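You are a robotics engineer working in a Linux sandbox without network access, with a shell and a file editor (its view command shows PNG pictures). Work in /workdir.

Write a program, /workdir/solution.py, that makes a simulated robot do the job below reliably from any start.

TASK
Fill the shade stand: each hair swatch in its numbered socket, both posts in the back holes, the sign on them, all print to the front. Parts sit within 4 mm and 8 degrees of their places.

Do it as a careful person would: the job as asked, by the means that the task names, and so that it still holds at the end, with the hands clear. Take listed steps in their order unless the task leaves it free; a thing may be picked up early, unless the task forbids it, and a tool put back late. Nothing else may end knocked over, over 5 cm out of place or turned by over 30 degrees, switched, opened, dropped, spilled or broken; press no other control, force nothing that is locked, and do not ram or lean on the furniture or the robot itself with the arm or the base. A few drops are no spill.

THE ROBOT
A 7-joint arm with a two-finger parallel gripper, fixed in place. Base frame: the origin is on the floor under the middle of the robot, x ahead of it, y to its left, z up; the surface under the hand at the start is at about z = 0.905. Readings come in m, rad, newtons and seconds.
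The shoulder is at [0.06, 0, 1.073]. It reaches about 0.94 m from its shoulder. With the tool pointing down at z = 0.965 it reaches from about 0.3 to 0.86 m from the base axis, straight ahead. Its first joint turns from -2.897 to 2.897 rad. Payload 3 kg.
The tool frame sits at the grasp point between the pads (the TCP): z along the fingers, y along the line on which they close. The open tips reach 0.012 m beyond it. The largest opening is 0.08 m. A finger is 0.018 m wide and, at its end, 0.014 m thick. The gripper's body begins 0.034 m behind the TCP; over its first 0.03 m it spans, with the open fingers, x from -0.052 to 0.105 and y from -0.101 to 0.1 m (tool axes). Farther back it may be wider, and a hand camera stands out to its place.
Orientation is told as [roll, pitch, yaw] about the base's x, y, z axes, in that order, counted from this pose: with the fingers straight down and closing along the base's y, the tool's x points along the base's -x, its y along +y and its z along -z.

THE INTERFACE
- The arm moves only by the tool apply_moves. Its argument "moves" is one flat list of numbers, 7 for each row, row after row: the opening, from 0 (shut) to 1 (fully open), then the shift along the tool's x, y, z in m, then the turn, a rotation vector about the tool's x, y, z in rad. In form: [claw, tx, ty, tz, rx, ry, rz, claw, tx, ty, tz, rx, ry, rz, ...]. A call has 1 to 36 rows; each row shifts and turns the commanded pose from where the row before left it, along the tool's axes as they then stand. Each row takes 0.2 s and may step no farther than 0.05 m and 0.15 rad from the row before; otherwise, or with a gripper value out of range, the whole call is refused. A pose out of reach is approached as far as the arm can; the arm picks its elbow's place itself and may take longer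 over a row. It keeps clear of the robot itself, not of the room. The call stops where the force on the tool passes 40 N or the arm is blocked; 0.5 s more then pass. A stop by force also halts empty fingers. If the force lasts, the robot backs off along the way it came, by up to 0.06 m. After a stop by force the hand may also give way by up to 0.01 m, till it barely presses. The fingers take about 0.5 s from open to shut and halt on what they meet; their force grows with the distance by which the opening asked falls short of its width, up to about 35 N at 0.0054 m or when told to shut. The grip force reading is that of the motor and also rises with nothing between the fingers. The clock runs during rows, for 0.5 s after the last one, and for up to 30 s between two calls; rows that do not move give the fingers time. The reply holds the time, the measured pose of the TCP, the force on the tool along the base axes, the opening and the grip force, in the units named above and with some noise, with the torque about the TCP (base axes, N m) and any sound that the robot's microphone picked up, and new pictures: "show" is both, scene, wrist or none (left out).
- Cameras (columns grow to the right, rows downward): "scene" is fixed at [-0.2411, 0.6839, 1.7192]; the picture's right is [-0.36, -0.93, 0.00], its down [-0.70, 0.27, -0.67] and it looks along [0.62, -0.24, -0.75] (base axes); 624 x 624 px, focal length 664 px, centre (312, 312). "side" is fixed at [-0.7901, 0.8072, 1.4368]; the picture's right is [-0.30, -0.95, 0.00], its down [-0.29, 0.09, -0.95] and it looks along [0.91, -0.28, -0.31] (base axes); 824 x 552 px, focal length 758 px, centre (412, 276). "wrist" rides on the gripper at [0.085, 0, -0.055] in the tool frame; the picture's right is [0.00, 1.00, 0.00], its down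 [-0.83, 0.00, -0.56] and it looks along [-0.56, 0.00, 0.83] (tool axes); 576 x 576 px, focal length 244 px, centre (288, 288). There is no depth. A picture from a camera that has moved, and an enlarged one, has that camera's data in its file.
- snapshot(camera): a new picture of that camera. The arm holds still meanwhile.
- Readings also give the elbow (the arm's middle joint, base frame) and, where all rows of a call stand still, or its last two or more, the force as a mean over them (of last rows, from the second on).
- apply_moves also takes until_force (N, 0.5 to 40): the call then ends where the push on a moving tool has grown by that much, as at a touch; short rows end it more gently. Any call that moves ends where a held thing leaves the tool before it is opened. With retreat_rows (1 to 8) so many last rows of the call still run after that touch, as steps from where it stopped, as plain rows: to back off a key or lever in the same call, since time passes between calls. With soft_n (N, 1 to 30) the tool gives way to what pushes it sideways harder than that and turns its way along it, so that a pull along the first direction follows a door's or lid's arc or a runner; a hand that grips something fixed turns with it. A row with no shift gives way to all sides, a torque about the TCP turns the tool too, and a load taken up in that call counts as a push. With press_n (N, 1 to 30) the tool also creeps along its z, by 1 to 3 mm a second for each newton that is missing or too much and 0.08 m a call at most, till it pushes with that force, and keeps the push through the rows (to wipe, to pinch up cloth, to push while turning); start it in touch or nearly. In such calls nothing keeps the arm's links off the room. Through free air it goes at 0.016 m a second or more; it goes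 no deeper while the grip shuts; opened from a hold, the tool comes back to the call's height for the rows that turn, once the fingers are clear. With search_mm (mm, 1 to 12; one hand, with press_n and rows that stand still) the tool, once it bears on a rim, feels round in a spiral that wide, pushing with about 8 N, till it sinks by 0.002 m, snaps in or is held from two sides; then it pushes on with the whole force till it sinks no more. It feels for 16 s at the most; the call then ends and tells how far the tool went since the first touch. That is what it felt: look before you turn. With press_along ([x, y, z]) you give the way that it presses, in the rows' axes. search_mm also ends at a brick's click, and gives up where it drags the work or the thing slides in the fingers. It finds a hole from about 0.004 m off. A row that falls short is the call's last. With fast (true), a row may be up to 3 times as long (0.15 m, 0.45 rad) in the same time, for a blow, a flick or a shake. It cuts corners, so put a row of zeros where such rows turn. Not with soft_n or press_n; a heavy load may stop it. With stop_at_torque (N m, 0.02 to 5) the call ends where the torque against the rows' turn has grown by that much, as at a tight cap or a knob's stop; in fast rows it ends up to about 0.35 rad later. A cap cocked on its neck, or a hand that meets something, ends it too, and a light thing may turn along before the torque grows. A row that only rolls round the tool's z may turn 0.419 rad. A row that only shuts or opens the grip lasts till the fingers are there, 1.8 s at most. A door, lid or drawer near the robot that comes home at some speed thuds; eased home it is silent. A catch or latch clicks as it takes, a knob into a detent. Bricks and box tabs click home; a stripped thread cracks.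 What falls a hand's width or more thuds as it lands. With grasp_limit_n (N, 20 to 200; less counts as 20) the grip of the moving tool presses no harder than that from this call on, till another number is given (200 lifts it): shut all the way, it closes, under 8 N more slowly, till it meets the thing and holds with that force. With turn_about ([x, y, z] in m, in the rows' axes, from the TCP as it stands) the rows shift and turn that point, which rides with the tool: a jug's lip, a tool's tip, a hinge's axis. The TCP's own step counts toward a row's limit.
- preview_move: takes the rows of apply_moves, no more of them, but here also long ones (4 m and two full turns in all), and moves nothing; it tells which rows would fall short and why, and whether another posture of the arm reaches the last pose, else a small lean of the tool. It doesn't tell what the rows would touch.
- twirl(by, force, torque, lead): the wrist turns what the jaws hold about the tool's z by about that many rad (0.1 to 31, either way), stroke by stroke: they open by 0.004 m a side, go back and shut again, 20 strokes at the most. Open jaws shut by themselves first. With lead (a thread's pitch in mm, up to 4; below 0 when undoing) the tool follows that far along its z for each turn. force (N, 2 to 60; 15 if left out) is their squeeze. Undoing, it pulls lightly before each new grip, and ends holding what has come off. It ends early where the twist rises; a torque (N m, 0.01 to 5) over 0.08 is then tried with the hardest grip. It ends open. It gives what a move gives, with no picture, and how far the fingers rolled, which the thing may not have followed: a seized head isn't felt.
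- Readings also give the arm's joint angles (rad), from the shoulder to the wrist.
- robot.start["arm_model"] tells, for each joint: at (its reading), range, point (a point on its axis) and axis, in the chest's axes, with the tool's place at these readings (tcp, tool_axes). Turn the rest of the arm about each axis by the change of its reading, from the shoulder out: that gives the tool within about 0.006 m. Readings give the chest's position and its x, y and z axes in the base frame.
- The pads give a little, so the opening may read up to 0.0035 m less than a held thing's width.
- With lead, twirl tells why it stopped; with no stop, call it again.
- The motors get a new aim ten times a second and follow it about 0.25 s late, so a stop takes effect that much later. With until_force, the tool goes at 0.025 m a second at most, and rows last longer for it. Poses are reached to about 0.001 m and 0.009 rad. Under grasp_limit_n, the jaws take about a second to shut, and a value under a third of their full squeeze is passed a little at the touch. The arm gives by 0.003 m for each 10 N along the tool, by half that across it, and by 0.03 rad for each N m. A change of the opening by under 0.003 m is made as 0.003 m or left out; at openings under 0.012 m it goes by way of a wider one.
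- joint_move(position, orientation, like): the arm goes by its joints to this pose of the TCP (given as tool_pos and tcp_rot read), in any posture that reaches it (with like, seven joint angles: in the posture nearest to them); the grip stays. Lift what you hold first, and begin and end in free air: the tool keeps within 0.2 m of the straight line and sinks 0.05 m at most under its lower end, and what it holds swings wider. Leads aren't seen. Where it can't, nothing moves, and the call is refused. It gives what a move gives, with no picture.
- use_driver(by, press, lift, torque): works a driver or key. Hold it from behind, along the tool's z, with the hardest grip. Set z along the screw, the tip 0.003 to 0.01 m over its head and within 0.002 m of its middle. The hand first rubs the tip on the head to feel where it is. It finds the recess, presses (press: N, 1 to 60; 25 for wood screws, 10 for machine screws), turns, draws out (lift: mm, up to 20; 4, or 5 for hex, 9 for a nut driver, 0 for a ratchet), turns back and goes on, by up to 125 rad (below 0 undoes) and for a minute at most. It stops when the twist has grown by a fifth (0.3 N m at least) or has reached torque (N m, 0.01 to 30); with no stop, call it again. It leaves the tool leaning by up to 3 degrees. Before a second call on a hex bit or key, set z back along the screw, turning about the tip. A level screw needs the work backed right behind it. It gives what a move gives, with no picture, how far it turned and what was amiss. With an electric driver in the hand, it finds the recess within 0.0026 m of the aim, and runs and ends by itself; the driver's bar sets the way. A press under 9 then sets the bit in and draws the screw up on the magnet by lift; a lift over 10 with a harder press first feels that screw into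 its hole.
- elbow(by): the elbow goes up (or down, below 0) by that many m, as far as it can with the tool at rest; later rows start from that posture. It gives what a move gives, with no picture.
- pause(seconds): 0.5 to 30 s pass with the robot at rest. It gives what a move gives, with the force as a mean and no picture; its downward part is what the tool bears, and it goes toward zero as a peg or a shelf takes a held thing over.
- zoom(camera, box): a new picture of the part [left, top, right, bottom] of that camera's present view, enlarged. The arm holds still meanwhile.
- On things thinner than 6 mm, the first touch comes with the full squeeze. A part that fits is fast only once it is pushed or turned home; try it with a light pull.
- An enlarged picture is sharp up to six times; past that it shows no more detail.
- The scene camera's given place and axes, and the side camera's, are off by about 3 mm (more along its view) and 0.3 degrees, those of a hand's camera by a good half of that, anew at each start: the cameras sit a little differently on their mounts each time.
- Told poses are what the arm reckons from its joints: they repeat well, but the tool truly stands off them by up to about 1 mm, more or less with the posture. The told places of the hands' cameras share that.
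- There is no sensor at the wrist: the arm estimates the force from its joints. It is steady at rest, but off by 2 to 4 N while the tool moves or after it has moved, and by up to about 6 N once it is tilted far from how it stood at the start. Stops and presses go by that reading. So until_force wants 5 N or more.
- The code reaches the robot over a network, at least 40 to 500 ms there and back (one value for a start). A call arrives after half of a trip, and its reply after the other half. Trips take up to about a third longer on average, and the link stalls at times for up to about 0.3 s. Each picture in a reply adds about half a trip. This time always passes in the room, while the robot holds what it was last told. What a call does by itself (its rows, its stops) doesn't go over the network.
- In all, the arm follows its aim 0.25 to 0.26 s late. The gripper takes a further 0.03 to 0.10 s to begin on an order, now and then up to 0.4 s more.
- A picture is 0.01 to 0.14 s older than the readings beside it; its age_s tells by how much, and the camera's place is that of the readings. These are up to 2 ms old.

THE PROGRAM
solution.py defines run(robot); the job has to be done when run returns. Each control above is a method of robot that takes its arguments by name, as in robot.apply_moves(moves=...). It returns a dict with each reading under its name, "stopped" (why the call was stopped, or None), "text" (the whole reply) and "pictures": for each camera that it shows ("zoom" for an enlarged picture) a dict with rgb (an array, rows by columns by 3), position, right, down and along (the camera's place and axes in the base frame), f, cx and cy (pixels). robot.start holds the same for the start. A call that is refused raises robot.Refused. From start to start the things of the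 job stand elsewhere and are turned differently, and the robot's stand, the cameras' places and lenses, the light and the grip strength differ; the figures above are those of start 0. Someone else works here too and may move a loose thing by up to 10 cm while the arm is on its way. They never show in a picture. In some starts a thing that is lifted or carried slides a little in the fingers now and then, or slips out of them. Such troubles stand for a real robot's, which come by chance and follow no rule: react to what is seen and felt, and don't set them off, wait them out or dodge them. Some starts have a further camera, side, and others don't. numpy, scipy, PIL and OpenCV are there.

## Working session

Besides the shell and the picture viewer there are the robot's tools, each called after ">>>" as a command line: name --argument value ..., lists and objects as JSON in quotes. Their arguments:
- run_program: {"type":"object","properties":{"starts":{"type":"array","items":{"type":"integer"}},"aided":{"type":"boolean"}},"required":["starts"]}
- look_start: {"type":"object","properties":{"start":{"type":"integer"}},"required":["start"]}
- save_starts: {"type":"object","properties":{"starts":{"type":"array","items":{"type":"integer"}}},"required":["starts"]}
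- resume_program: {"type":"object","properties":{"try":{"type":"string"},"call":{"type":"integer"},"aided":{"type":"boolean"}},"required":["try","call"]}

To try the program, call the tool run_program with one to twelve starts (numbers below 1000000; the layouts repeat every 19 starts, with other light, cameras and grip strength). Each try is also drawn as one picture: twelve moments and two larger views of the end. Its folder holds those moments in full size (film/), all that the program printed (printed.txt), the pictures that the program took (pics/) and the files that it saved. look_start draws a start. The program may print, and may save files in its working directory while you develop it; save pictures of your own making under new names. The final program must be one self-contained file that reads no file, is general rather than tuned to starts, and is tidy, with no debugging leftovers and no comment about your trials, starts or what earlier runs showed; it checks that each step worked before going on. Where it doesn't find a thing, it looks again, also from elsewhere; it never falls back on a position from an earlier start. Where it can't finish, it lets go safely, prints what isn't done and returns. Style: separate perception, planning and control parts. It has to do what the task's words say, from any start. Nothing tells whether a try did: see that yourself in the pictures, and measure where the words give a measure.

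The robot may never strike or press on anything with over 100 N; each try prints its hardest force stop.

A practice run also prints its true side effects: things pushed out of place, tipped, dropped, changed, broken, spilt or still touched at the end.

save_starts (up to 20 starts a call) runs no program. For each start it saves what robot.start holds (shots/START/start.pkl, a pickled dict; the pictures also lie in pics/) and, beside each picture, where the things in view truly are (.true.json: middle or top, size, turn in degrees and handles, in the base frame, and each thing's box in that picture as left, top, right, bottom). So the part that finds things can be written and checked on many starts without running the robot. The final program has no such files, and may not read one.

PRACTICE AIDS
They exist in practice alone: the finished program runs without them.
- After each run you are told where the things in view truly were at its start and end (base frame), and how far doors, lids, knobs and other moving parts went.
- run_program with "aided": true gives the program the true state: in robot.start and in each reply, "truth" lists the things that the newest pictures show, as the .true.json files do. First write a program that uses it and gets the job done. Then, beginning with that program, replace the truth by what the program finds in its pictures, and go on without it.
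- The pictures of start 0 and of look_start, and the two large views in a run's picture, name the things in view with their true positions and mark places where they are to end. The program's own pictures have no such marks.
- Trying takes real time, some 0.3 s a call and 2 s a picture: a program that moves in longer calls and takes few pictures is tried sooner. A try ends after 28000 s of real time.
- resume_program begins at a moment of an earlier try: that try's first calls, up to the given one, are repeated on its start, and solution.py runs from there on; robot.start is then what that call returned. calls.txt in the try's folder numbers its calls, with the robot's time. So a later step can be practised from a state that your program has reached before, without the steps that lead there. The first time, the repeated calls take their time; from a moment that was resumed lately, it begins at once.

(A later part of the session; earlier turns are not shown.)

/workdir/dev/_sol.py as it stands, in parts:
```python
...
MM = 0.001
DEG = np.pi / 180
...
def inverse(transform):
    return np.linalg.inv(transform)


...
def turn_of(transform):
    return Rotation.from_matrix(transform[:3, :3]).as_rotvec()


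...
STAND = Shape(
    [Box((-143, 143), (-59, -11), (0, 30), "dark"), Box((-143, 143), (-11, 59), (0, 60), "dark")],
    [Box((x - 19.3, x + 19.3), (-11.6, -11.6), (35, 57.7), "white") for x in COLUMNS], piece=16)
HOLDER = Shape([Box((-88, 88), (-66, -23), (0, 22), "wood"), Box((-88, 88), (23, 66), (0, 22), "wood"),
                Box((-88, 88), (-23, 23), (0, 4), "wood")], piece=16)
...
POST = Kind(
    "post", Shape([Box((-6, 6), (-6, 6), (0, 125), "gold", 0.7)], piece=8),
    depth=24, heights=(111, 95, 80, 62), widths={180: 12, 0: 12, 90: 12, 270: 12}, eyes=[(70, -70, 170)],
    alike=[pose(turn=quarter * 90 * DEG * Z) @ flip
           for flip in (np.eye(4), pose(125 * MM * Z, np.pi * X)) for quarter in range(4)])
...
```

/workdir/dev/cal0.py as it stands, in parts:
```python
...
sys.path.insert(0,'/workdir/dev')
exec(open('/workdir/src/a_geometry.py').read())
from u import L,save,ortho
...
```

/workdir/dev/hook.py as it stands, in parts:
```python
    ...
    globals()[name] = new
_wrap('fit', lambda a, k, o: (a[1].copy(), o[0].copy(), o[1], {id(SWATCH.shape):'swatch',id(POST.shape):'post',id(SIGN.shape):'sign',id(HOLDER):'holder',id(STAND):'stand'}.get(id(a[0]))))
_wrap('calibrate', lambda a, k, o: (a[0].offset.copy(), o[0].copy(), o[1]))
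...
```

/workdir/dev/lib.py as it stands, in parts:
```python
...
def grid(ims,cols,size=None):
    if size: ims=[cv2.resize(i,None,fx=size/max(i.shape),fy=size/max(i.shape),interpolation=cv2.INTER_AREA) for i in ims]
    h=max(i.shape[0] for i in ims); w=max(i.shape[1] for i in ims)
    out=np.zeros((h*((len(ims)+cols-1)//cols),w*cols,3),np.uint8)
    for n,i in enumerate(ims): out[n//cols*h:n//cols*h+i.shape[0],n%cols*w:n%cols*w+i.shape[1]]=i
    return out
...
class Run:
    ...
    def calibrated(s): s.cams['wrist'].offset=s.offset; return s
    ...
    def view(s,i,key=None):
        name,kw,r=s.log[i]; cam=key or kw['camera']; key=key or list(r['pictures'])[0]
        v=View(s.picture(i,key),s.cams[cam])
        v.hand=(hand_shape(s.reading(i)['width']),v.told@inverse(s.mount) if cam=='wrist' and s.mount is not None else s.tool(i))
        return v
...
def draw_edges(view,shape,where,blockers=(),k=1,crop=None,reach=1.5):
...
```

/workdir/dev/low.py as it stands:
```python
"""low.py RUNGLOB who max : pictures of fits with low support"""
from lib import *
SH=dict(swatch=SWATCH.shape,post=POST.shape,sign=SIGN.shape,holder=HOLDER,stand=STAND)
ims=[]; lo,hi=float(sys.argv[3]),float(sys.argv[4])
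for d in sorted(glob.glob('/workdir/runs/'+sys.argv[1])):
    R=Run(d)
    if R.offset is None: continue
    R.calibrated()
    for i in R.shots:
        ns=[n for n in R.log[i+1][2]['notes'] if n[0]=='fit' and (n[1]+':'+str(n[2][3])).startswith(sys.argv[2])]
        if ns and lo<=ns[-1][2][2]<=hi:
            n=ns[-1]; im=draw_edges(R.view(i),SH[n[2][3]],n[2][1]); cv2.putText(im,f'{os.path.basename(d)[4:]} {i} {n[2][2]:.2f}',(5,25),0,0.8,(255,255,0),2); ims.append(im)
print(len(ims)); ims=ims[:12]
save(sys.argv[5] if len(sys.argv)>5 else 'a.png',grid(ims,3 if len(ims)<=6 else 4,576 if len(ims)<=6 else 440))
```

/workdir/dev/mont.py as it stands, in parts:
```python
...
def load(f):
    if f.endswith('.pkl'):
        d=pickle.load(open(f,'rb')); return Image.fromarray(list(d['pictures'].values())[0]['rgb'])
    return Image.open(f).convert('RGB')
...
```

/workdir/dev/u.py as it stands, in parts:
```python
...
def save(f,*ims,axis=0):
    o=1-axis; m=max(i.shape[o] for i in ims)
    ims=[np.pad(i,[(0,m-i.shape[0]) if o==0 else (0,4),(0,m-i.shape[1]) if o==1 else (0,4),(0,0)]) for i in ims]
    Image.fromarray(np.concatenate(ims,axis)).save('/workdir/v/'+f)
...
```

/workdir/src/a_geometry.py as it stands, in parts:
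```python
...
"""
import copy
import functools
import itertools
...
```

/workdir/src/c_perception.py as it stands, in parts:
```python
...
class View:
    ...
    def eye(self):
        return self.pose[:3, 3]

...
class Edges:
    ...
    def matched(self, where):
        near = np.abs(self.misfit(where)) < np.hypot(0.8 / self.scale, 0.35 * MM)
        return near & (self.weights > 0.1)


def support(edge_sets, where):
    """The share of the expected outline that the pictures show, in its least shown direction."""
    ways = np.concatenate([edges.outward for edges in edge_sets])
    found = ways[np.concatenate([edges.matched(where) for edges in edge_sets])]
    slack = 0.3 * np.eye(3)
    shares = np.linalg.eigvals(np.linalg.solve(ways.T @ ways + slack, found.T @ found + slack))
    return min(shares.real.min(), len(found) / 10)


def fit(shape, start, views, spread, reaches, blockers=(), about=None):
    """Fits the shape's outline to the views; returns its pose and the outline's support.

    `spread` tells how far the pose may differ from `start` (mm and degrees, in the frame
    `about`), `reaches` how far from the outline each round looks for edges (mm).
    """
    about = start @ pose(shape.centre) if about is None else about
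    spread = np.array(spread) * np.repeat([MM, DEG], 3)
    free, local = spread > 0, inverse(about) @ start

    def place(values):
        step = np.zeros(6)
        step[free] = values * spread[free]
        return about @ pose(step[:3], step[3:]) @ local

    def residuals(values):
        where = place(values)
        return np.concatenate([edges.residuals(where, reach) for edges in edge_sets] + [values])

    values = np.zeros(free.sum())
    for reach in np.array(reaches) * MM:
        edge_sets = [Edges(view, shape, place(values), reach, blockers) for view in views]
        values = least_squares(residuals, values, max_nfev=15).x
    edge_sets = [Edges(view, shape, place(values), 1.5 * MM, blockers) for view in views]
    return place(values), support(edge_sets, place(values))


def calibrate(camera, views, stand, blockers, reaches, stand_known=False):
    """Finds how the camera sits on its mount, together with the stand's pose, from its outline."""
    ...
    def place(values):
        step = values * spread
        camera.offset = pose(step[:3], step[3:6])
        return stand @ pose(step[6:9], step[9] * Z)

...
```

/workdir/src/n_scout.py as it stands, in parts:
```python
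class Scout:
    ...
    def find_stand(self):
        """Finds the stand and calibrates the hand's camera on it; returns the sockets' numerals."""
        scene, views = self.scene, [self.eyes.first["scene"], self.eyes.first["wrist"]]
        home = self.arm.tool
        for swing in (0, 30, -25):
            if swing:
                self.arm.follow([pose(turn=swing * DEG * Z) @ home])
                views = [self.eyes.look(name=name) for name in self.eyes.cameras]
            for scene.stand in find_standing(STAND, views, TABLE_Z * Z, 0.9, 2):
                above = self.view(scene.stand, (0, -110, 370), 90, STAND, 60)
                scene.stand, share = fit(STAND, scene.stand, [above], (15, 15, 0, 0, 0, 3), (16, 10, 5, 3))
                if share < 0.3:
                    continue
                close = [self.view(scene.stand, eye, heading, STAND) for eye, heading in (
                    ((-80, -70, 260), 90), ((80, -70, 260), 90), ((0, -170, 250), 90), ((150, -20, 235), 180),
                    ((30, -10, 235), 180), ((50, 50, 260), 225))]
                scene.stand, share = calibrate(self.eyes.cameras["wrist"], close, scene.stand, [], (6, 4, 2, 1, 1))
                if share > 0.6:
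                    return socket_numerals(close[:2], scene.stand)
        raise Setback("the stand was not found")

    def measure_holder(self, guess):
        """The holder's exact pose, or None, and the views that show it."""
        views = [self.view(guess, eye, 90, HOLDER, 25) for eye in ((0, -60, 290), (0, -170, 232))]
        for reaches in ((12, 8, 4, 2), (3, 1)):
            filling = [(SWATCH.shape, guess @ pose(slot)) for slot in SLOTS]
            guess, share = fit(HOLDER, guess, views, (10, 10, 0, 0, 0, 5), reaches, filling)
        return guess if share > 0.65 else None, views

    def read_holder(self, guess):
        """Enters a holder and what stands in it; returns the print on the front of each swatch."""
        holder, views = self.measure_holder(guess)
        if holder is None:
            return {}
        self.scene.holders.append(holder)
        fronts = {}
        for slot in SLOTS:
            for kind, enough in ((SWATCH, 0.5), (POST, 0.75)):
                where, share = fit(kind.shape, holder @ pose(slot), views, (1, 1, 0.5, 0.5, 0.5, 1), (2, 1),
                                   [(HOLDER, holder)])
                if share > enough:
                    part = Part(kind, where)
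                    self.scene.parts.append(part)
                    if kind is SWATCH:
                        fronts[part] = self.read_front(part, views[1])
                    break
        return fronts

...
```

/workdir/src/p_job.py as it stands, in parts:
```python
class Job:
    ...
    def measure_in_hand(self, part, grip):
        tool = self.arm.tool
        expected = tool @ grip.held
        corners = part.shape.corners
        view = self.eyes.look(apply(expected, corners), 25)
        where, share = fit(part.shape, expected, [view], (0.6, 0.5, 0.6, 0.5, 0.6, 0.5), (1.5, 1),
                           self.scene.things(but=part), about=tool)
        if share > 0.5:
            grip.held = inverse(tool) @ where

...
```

View /workdir/v/a.png

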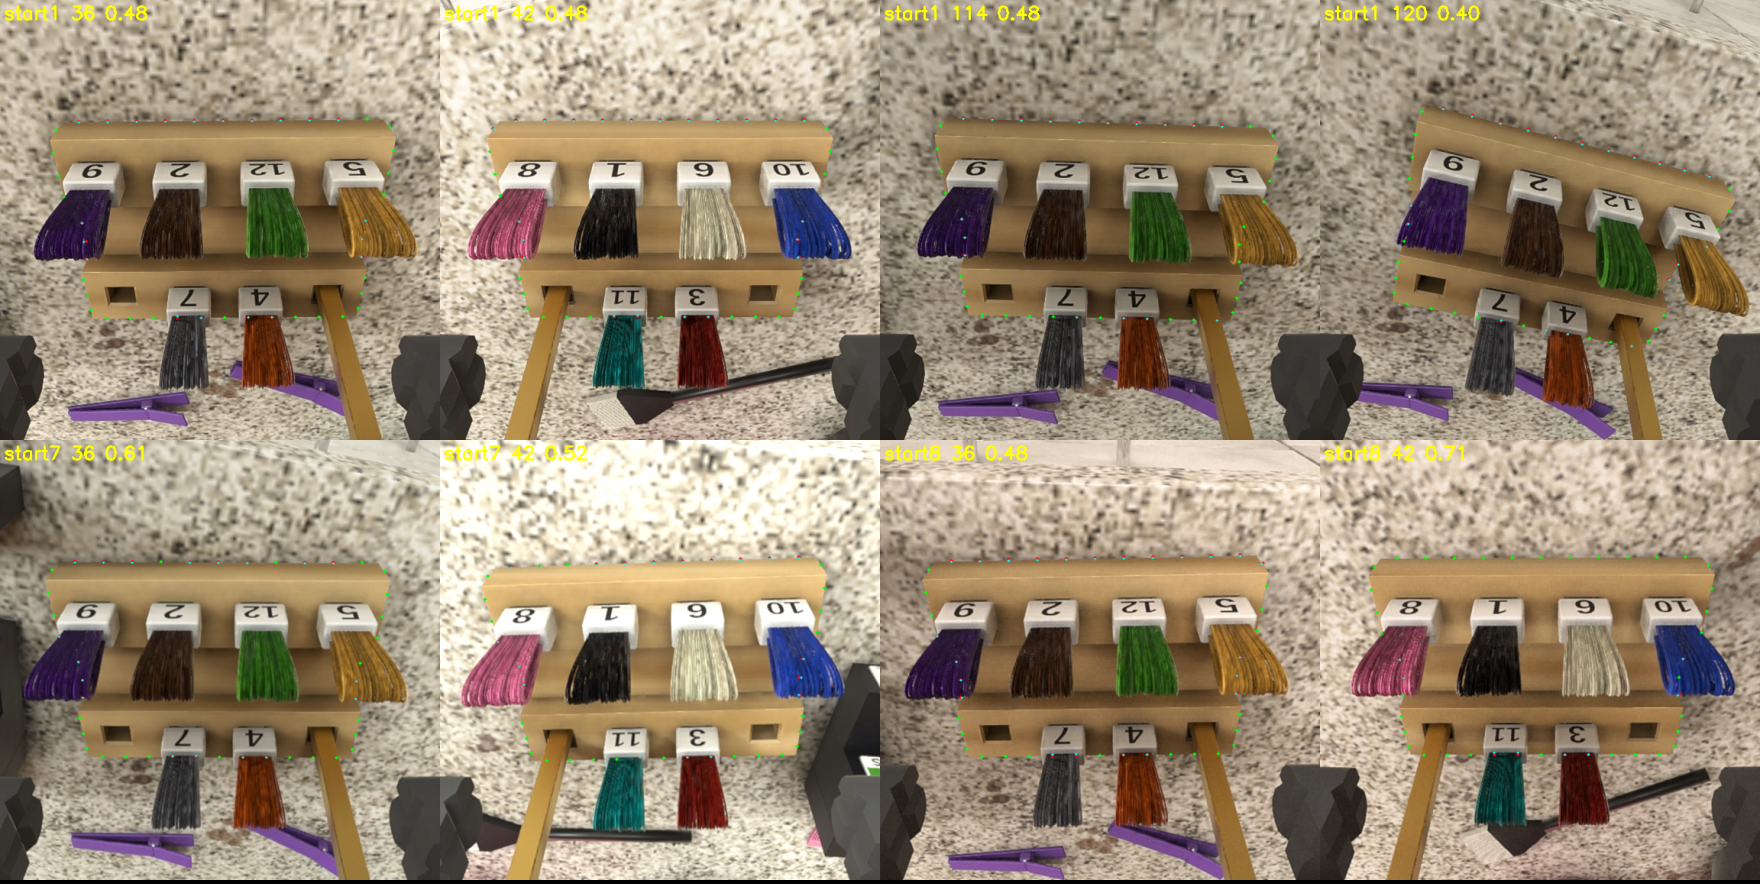

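View /workdir/v/b.png

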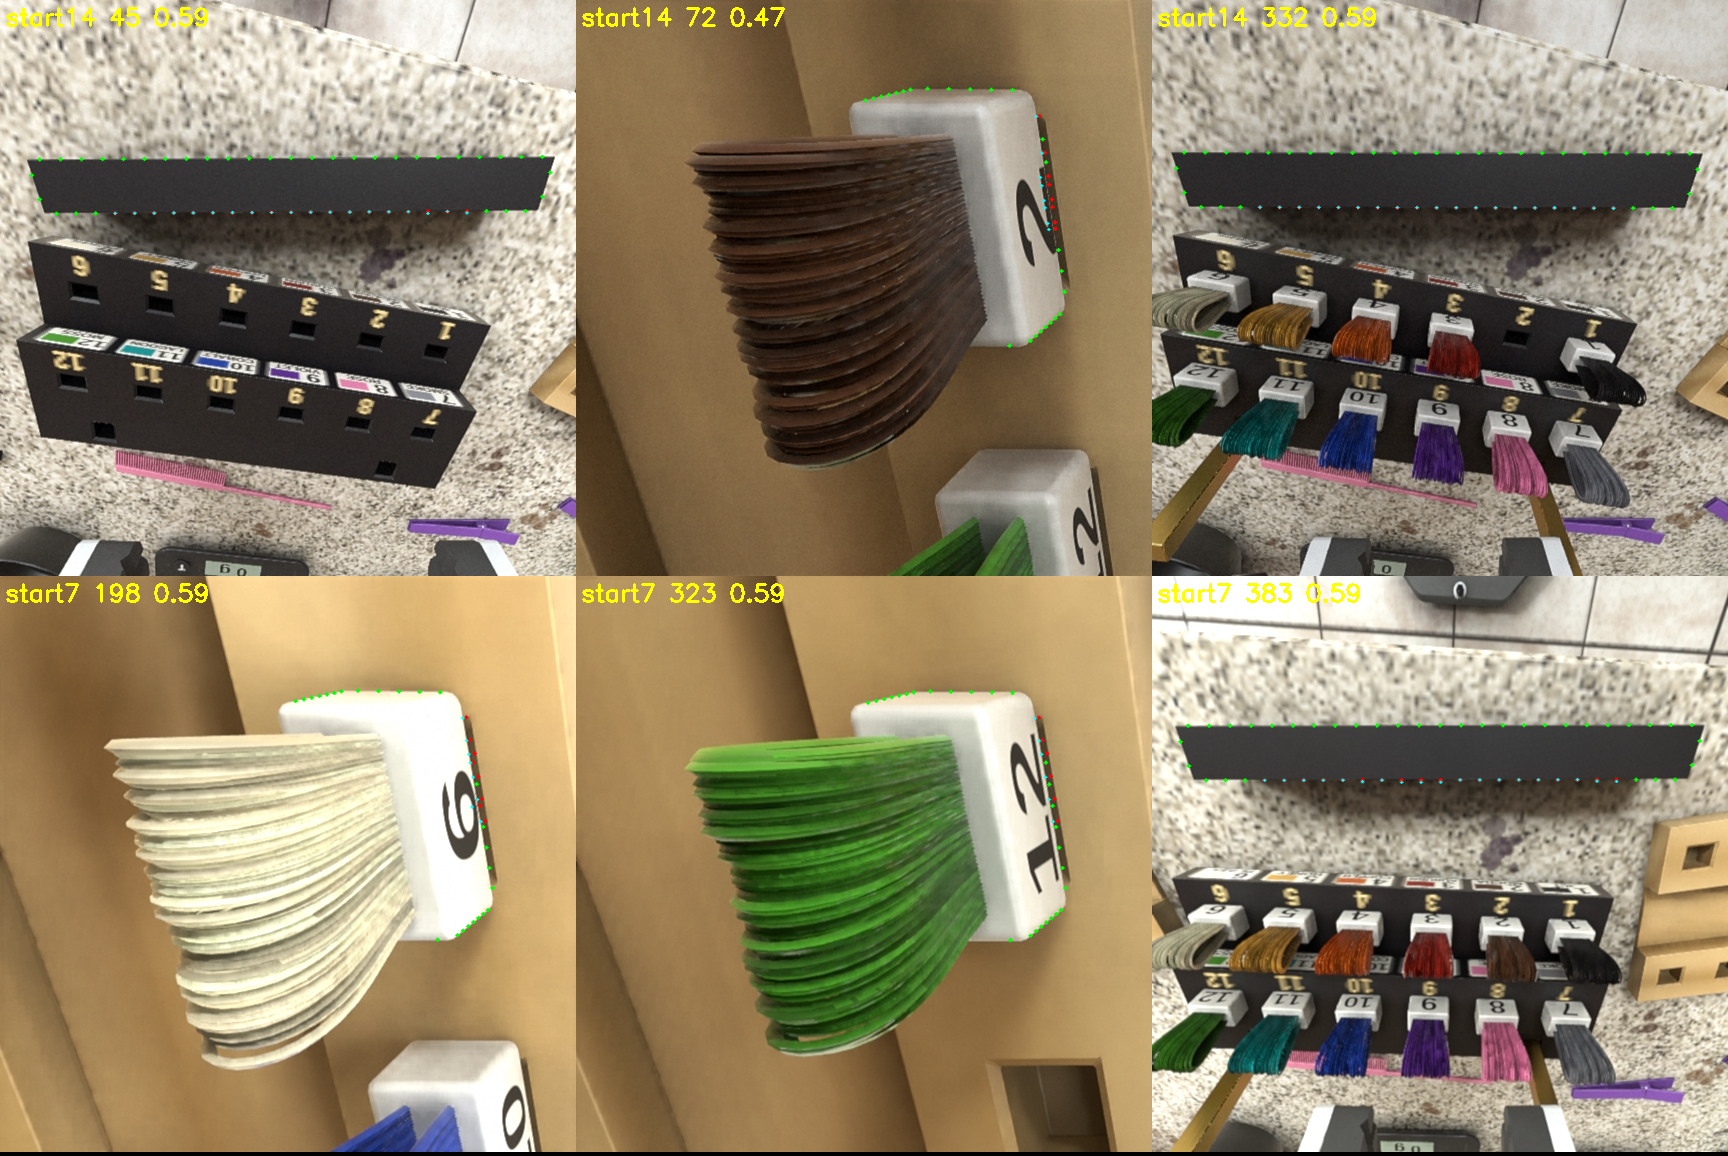

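```bash
cd /workdir/dev && cat > k21.py <<'E'
from lib import *
R=Run('009_start8').calibrated()
ims=[]
for i in (36,42):
    j=max(k for k in R.shots if k<i)
    ns=[n for k in range(i+1,i+2) for n in R.log[k][2]['notes'] if n[0]=='fit']
    H=[n for n in ns if n[2][3]=='holder'][-1][2][1]
    for n in ns:
        D=inverse(n[2][0])@n[2][1]; print(n[2][3],(D[:3,3]/MM).round(1),(turn_of(D)/DEG).round(1),round(n[2][2],2))
    if i==42:
        P=[n for n in ns if n[2][3]=='post'][-1][2][1]
        for k in (j,i):
            ims.append(draw_edges(R.view(k),POST.shape,P,[(HOLDER,H)],k=1.5))
save('a.png',grid(ims,2))
E
python k21.py
```

```text
holder [ 0.9 -1.1  0. ] [0.  0.  1.3] 0.48
holder [ 0.  -0.1  0. ] [ 0.  0. -0.] 0.48
holder [-0.8 -2.1  0. ] [ 0.   0.  -0.1] 0.83
holder [ 0.1 -0.   0. ] [0. 0. 0.] 0.71
swatch [-0.1 -0.1  0.3] [-0.1  0.2  0. ] 0.72
swatch [ 0.  -0.1 -0. ] [0.1 0.1 0.1] 0.79
swatch [ 0.  -0.1  0.1] [-0.   0.1  0.2] 0.7
swatch [ 0.2 -0.1  0.1] [-0.2  0.1 -0.4] 0.69
swatch [-0.1 -0.   0. ] [-0.  0.  0.] 0.0
post [-0.6 -0.4 -0.1] [ 0.   0.5 -0.1] 0.2
swatch [-0.2 -0.2  0. ] [-0.  -0.   0.1] 0.85
swatch [-0.3  0.3  0. ] [0.  0.1 0.4] 0.55
swatch [ 0.7 -0.2  0. ] [-0. -0. -0.] 0.06
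post [ 0.6  1.6 -0.2] [ 0.1 -0.1 -1.3] 0.32
```

View /workdir/v/a.png

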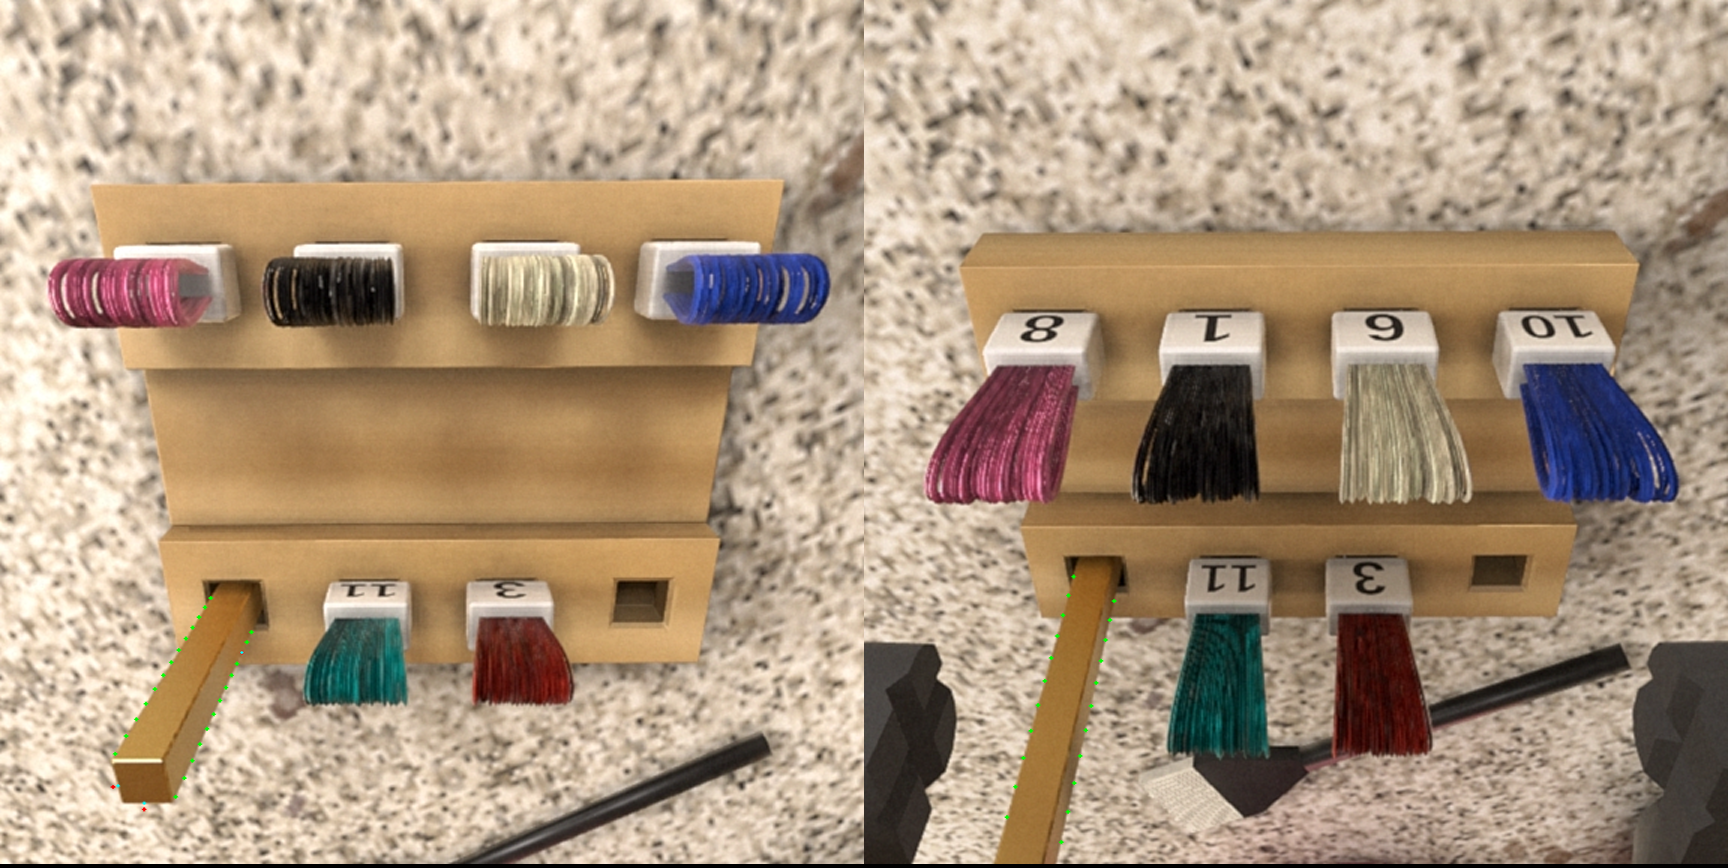

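```bash
cd /workdir/dev && for s in 7 14; do python held.py 009_start$s; echo; done; python low.py '009*' measure_in_hand 0 0.52 a.png
```

```text
black hair: 103 [-1 29 t0 l0|1 -0 t1] 105 [-1 29 t1 l0|1 -0 t0] 107 [-1 32 t0 l0|2 -2 t0] 111 [-1 31 t0 l0|1 -2 t0] 
brown hair: 123 [-0 28 t1 l1|0 -0 t1] 125 [-1 28 t0 l0|1 0 t1] 127 [-1 28 t1 l1|1 -1 t0] 131 [0 28 t0 l1|0 -1 t0] 
red hair s: 143 [-6 28 t1 l10|-0 0 t0] 145 [-6 28 t0 l10|0 -1 t0] 147 [-6 29 t0 l10|1 -1 t0] 152 [-6 28 t0 l10|1 -1 t0] 
orange hai: 164 [9 28 t1 l20|1 -1 t0] 166 [10 28 t1 l20|1 -2 t1] 168 [10 28 t1 l21|1 -2 t0] 173 [10 27 t0 l20|1 -1 t0] 
gold hair : 185 [1 35 t1 l0|0 -1 t1] 187 [-0 35 t1 l0|1 -1 t1] 189 [0 34 t0 l1|0 -1 t0] 193 [0 34 t0 l1|1 -1 t0] 
cream hair: 205 [-0 29 t1 l0|-0 1 t0] 207 [0 29 t1 l0|-0 0 t1] 209 [-1 29 t0 l1|1 -1 t0] 213 [0 29 t0 l1|0 -1 t0] 
grey hair : 225 [-0 29 t1 l0|0 -1 t0] 227 [0 28 t1 l0|0 -0 t0] 229 [-0 29 t1 l0|1 -1 t0] 234 [-0 29 t0 l0|1 -1 t0] 
pink hair : 246 [20 24 t0 l45|0 -0 t0] 248 [20 25 t0 l45|-1 -1 t1] 250 [20 25 t1 l44|-1 -0 t0] 255 [20 25 t1 l45|-0 -1 t0] 
purple hai: 267 [-1 30 t1 l0|1 -1 t1] 269 [-1 29 t1 l0|1 -1 t1] 271 [-1 29 t1 l0|1 -2 t0] 275 [-0 29 t0 l0|1 -2 t0] 
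blue hair : 287 [-1 29 t1 l0|-0 1 t1] 289 [-1 29 t1 l0|1 -1 t0] 291 [-0 29 t0 l1|1 -1 t0] 297 [0 29 t0 l3|1 -2 t1] 
teal hair : 309 [-0 30 t0 l0|-1 0 t1] 311 [-0 31 t0 l0|1 -2 t0] 313 [-0 29 t0 l0|1 -1 t0] 318 [-0 29 t0 l1|1 -2 t0] 
green hair: 330 [-1 29 t0 l0|-0 0 t0] 332 [-1 32 t0 l0|1 -2 t1] 334 [-1 31 t0 l0|1 -2 t0] 338 [-1 31 t0 l0|2 -2 t0] 
gold sign : 350 [-0 49 t1 l1|0 -0 t1] 352 [-0 50 t0 l0|0 -1 t0] 354 [0 49 t0 l0|0 -0 t1] 358 [1 49 t0 l0|1 -0 t0] 370 [-1 49 t0 l1|0 -0 t1] 372 [-0 48 t0 l0|-0 -0 t1] 374 [0 48 t0 l1|-1 0 t0] 378 [-0 48 t0 l0|-1 1 t0] 
black shad: 390 [-40 13 t15 l16|-0 -0 t16] 392 [-40 13 t0 l0|-0 -0 t0] 394 [-41 13 t1 l1|-0 -0 t0] 398 [-40 12 t0 l1|-0 -0 t1] 

black hair: 58 [0 29 t1 l0|-0 -1 t1] 60 [0 29 t1 l0|-1 0 t1] 62 [0 29 t1 l1|-1 -0 t0] 67 [0 28 t0 l0|-1 -0 t0] 
red hair s: 96 [-4 29 t0 l10|-1 0 t0] 98 [-4 29 t0 l10|-0 -1 t0] 100 [-4 29 t0 l10|0 -2 t0] 104 [-4 28 t0 l10|0 -1 t0] 
orange hai: 116 [10 25 t1 l20|-1 1 t1] 118 [11 26 t1 l20|-1 -0 t1] 120 [10 26 t0 l20|-0 -1 t0] 124 [10 26 t0 l20|-0 -1 t0] 
gold hair : 136 [-4 34 t1 l10|-0 -0 t0] 138 [-4 33 t0 l10|-0 -1 t0] 140 [-4 34 t0 l10|-0 -2 t0] 144 [-4 33 t0 l10|0 -1 t0] 
cream hair: 156 [1 29 t1 l0|-1 -0 t0] 158 [1 29 t1 l0|0 -1 t1] 160 [2 30 t0 l1|0 -2 t0] 165 [1 29 t1 l0|0 -1 t0] 
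grey hair : 177 [0 30 t1 l0|-0 -1 t0] 179 [-0 30 t1 l0|0 -0 t1] 181 [-0 30 t0 l1|0 -1 t0] 185 [-0 29 t0 l1|0 -1 t0] 
pink hair : 197 [20 24 t1 l44|1 -1 t1] 199 [21 25 t0 l45|-0 -0 t0] 201 [21 25 t0 l45|-1 1 t1] 206 [20 24 t0 l45|0 1 t1] 
purple hai: 218 [1 29 t0 l0|-0 -0 t1] 220 [0 30 t1 l1|1 -2 t1] 222 [0 29 t1 l1|1 -2 t0] 227 [1 29 t0 l1|0 -1 t0] 
blue hair : 239 [1 29 t1 l0|-1 -0 t0] 241 [-0 29 t0 l0|0 -1 t0] 243 [1 29 t0 l0|-0 -2 t0] 247 [0 28 t0 l0|1 -1 t0] 
teal hair : 259 [1 29 t1 l0|-0 -0 t0] 261 [-0 30 t1 l0|0 -2 t1] 263 [-0 29 t0 l1|1 -1 t0] 267 [1 29 t0 l1|0 -1 t0] 
green hair: 279 [1 29 t1 l0|-1 1 t0] 281 [0 29 t1 l0|-0 -1 t0] 283 [0 29 t1 l0|-0 -2 t0] 287 [-0 28 t0 l0|0 -1 t0] 
gold sign : 299 [22 43 t0 l25|-0 0 t1] 301 [22 43 t0 l25|0 -1 t1] 303 [23 44 t1 l26|-1 0 t1] 307 [21 43 t1 l26|-0 0 t0] 319 [1 49 t1 l1|-1 -0 t1] 321 [1 48 t0 l0|-0 0 t1] 323 [1 48 t0 l0|-1 -0 t0] 327 [1 48 t0 l0|-1 0 t0] 
black shad: 339 [-39 13 t22 l22|-1 0 t22] 341 [-38 14 t0 l0|-1 -0 t0] 343 [-38 13 t0 l0|-1 1 t0] 347 [-39 13 t0 l0|-1 0 t0] 
9
```

View /workdir/v/a.png

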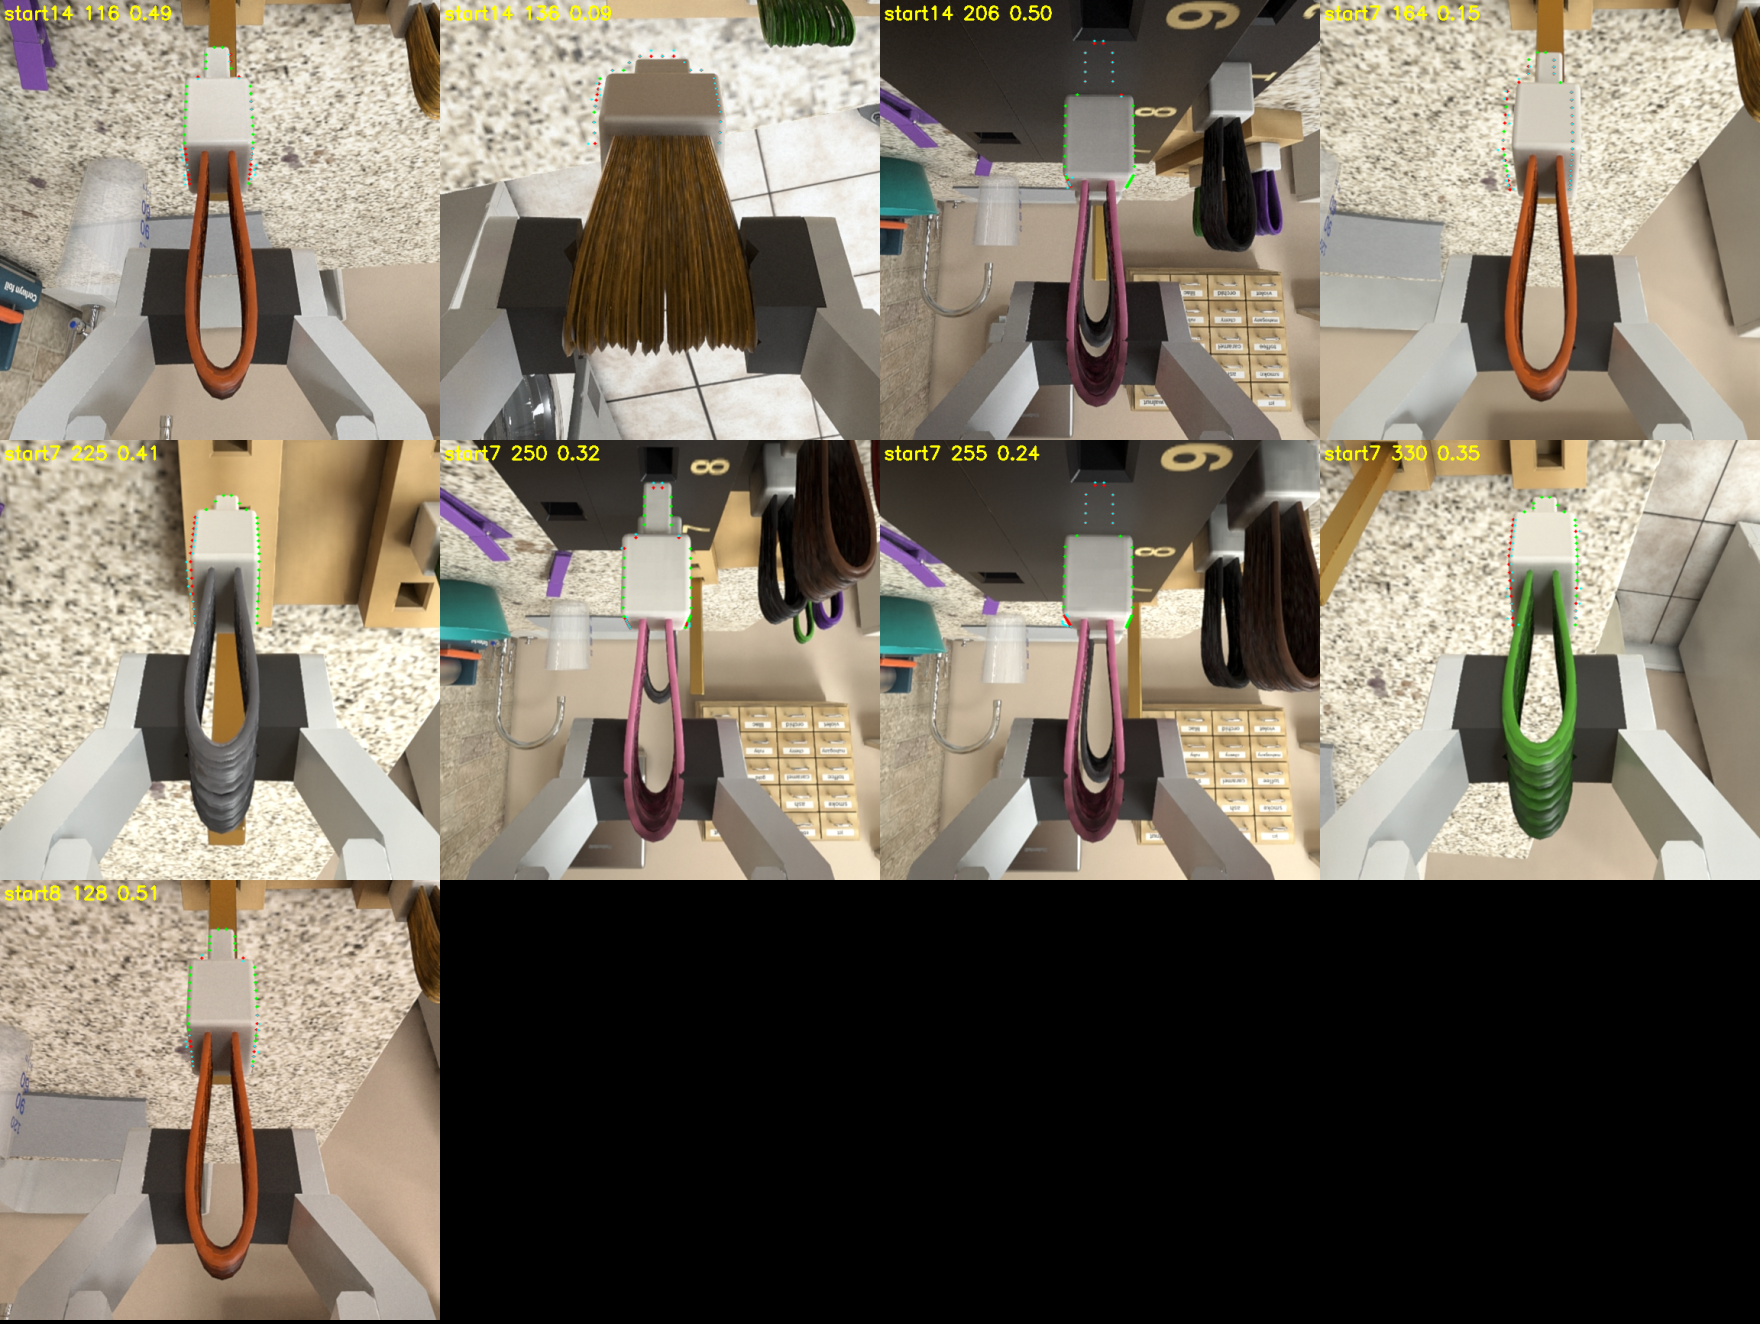

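```bash
cd /workdir && python - <<'E'
import re
def sub(f,a,b,n=1):
    s=open(f).read(); assert s.count(a)>=1,(f,a); open(f,'w').write(s.replace(a,b) if n==0 else s.replace(a,b,n))
sub('src/a_geometry.py','import copy\n','import collections\nimport copy\n')
s=open('src/c_perception.py').read()
a=s.index('def support('); b=s.index('def fit(')
s=s[:a]+'''# A pose with the share of its outline that the pictures show: in all, and in its least shown direction.
Match = collections.namedtuple("Match", "pose share weakest")


def match_of(edge_sets, where):
    ways = np.concatenate([edges.outward for edges in edge_sets])
    found = ways[np.concatenate([edges.matched(where) for edges in edge_sets])]
    slack = 0.3 * np.eye(3)
    shares = np.linalg.eigvals(np.linalg.solve(ways.T @ ways + slack, found.T @ found + slack))
    return Match(where, len(found) / max(len(ways), 10), min(shares.real.min(), len(found) / 10))


'''+s[b:]
s=s.replace('"""Fits the shape\'s outline to the views; returns its pose and the outline\'s support.','"""Fits the shape\'s outline to the views; returns the match.')
s=s.replace('    return place(values), support(edge_sets, place(values))','    return match_of(edge_sets, place(values))')
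s=s.replace('    where = place(values)\n    return where, support(edge_sets, where)','    return match_of(edge_sets, place(values))')
open('src/c_perception.py','w').write(s)
f='src/n_scout.py'
sub(f,'scene.stand, share = fit(','scene.stand, share, _ = fit(')
sub(f,'scene.stand, share = calibrate(','scene.stand, share, _ = calibrate(')
sub(f,'guess, share = fit(','guess, share, _ = fit(')
sub(f,'where, share = fit(','where, share, _ = fit(',0)
sub(f,'guess if share > 0.65','guess if share > 0.55')
sub(f,'(15, 15, 0, 0, 0, 3)','(15, 15, 3, 0, 0, 3)')
sub(f,'(POST, 0.75)','(POST, 0.7)')
sub('src/p_job.py','where, share = fit(','where, share, _ = fit(')
sub('dev/hook.py',"id(STAND):'stand'}.get(id(a[0]))))","id(STAND):'stand'}.get(id(a[0])), o[2]))")
E
cat > dev/sup.py <<'E'
from lib import *
al={}
for d in sorted(glob.glob('/workdir/runs/'+sys.argv[1])):
    log=pickle.load(open(d+'/log.pkl','rb'))
    for name,kw,r in log:
        for n in r['notes']:
            if n[0]=='fit': al.setdefault(n[1]+':'+str(n[2][3]),[]).append((n[2][2],n[2][4]))
            elif n[0]=='calibrate': al.setdefault('cal',[]).append((n[2][2],0))
for k,v in al.items():
    v=np.array(v); print(k,len(v),'share',np.histogram(v[:,0],np.arange(0,1.11,0.1))[0],'weakest',np.histogram(v[:,1],np.arange(0,1.11,0.1))[0])
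E
sed -n '/def find_stand/,/raise/p' src/n_scout.py; dev/build.sh dev/hook.py
```

```text
    def find_stand(self):
        """Finds the stand and calibrates the hand's camera on it; returns the sockets' numerals."""
        scene, views = self.scene, [self.eyes.first["scene"], self.eyes.first["wrist"]]
        home = self.arm.tool
        for swing in (0, 30, -25):
            if swing:
                self.arm.follow([pose(turn=swing * DEG * Z) @ home])
                views = [self.eyes.look(name=name) for name in self.eyes.cameras]
            for scene.stand in find_standing(STAND, views, TABLE_Z * Z, 0.9, 2):
                above = self.view(scene.stand, (0, -110, 370), 90, STAND, 60)
                scene.stand, share, _ = fit(STAND, scene.stand, [above], (15, 15, 3, 0, 0, 3), (16, 10, 5, 3))
                if share < 0.3:
                    continue
                close = [self.view(scene.stand, eye, heading, STAND) for eye, heading in (
                    ((-80, -70, 260), 90), ((80, -70, 260), 90), ((0, -170, 250), 90), ((150, -20, 235), 180),
                    ((30, -10, 235), 180), ((50, 50, 260), 225))]
                scene.stand, share, _ = calibrate(self.eyes.cameras["wrist"], close, scene.stand, [], (6, 4, 2, 1, 1))
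                if share > 0.6:
                    return socket_numerals(close[:2], scene.stand)
        raise Setback("the stand was not found")
1264 solution.py
```

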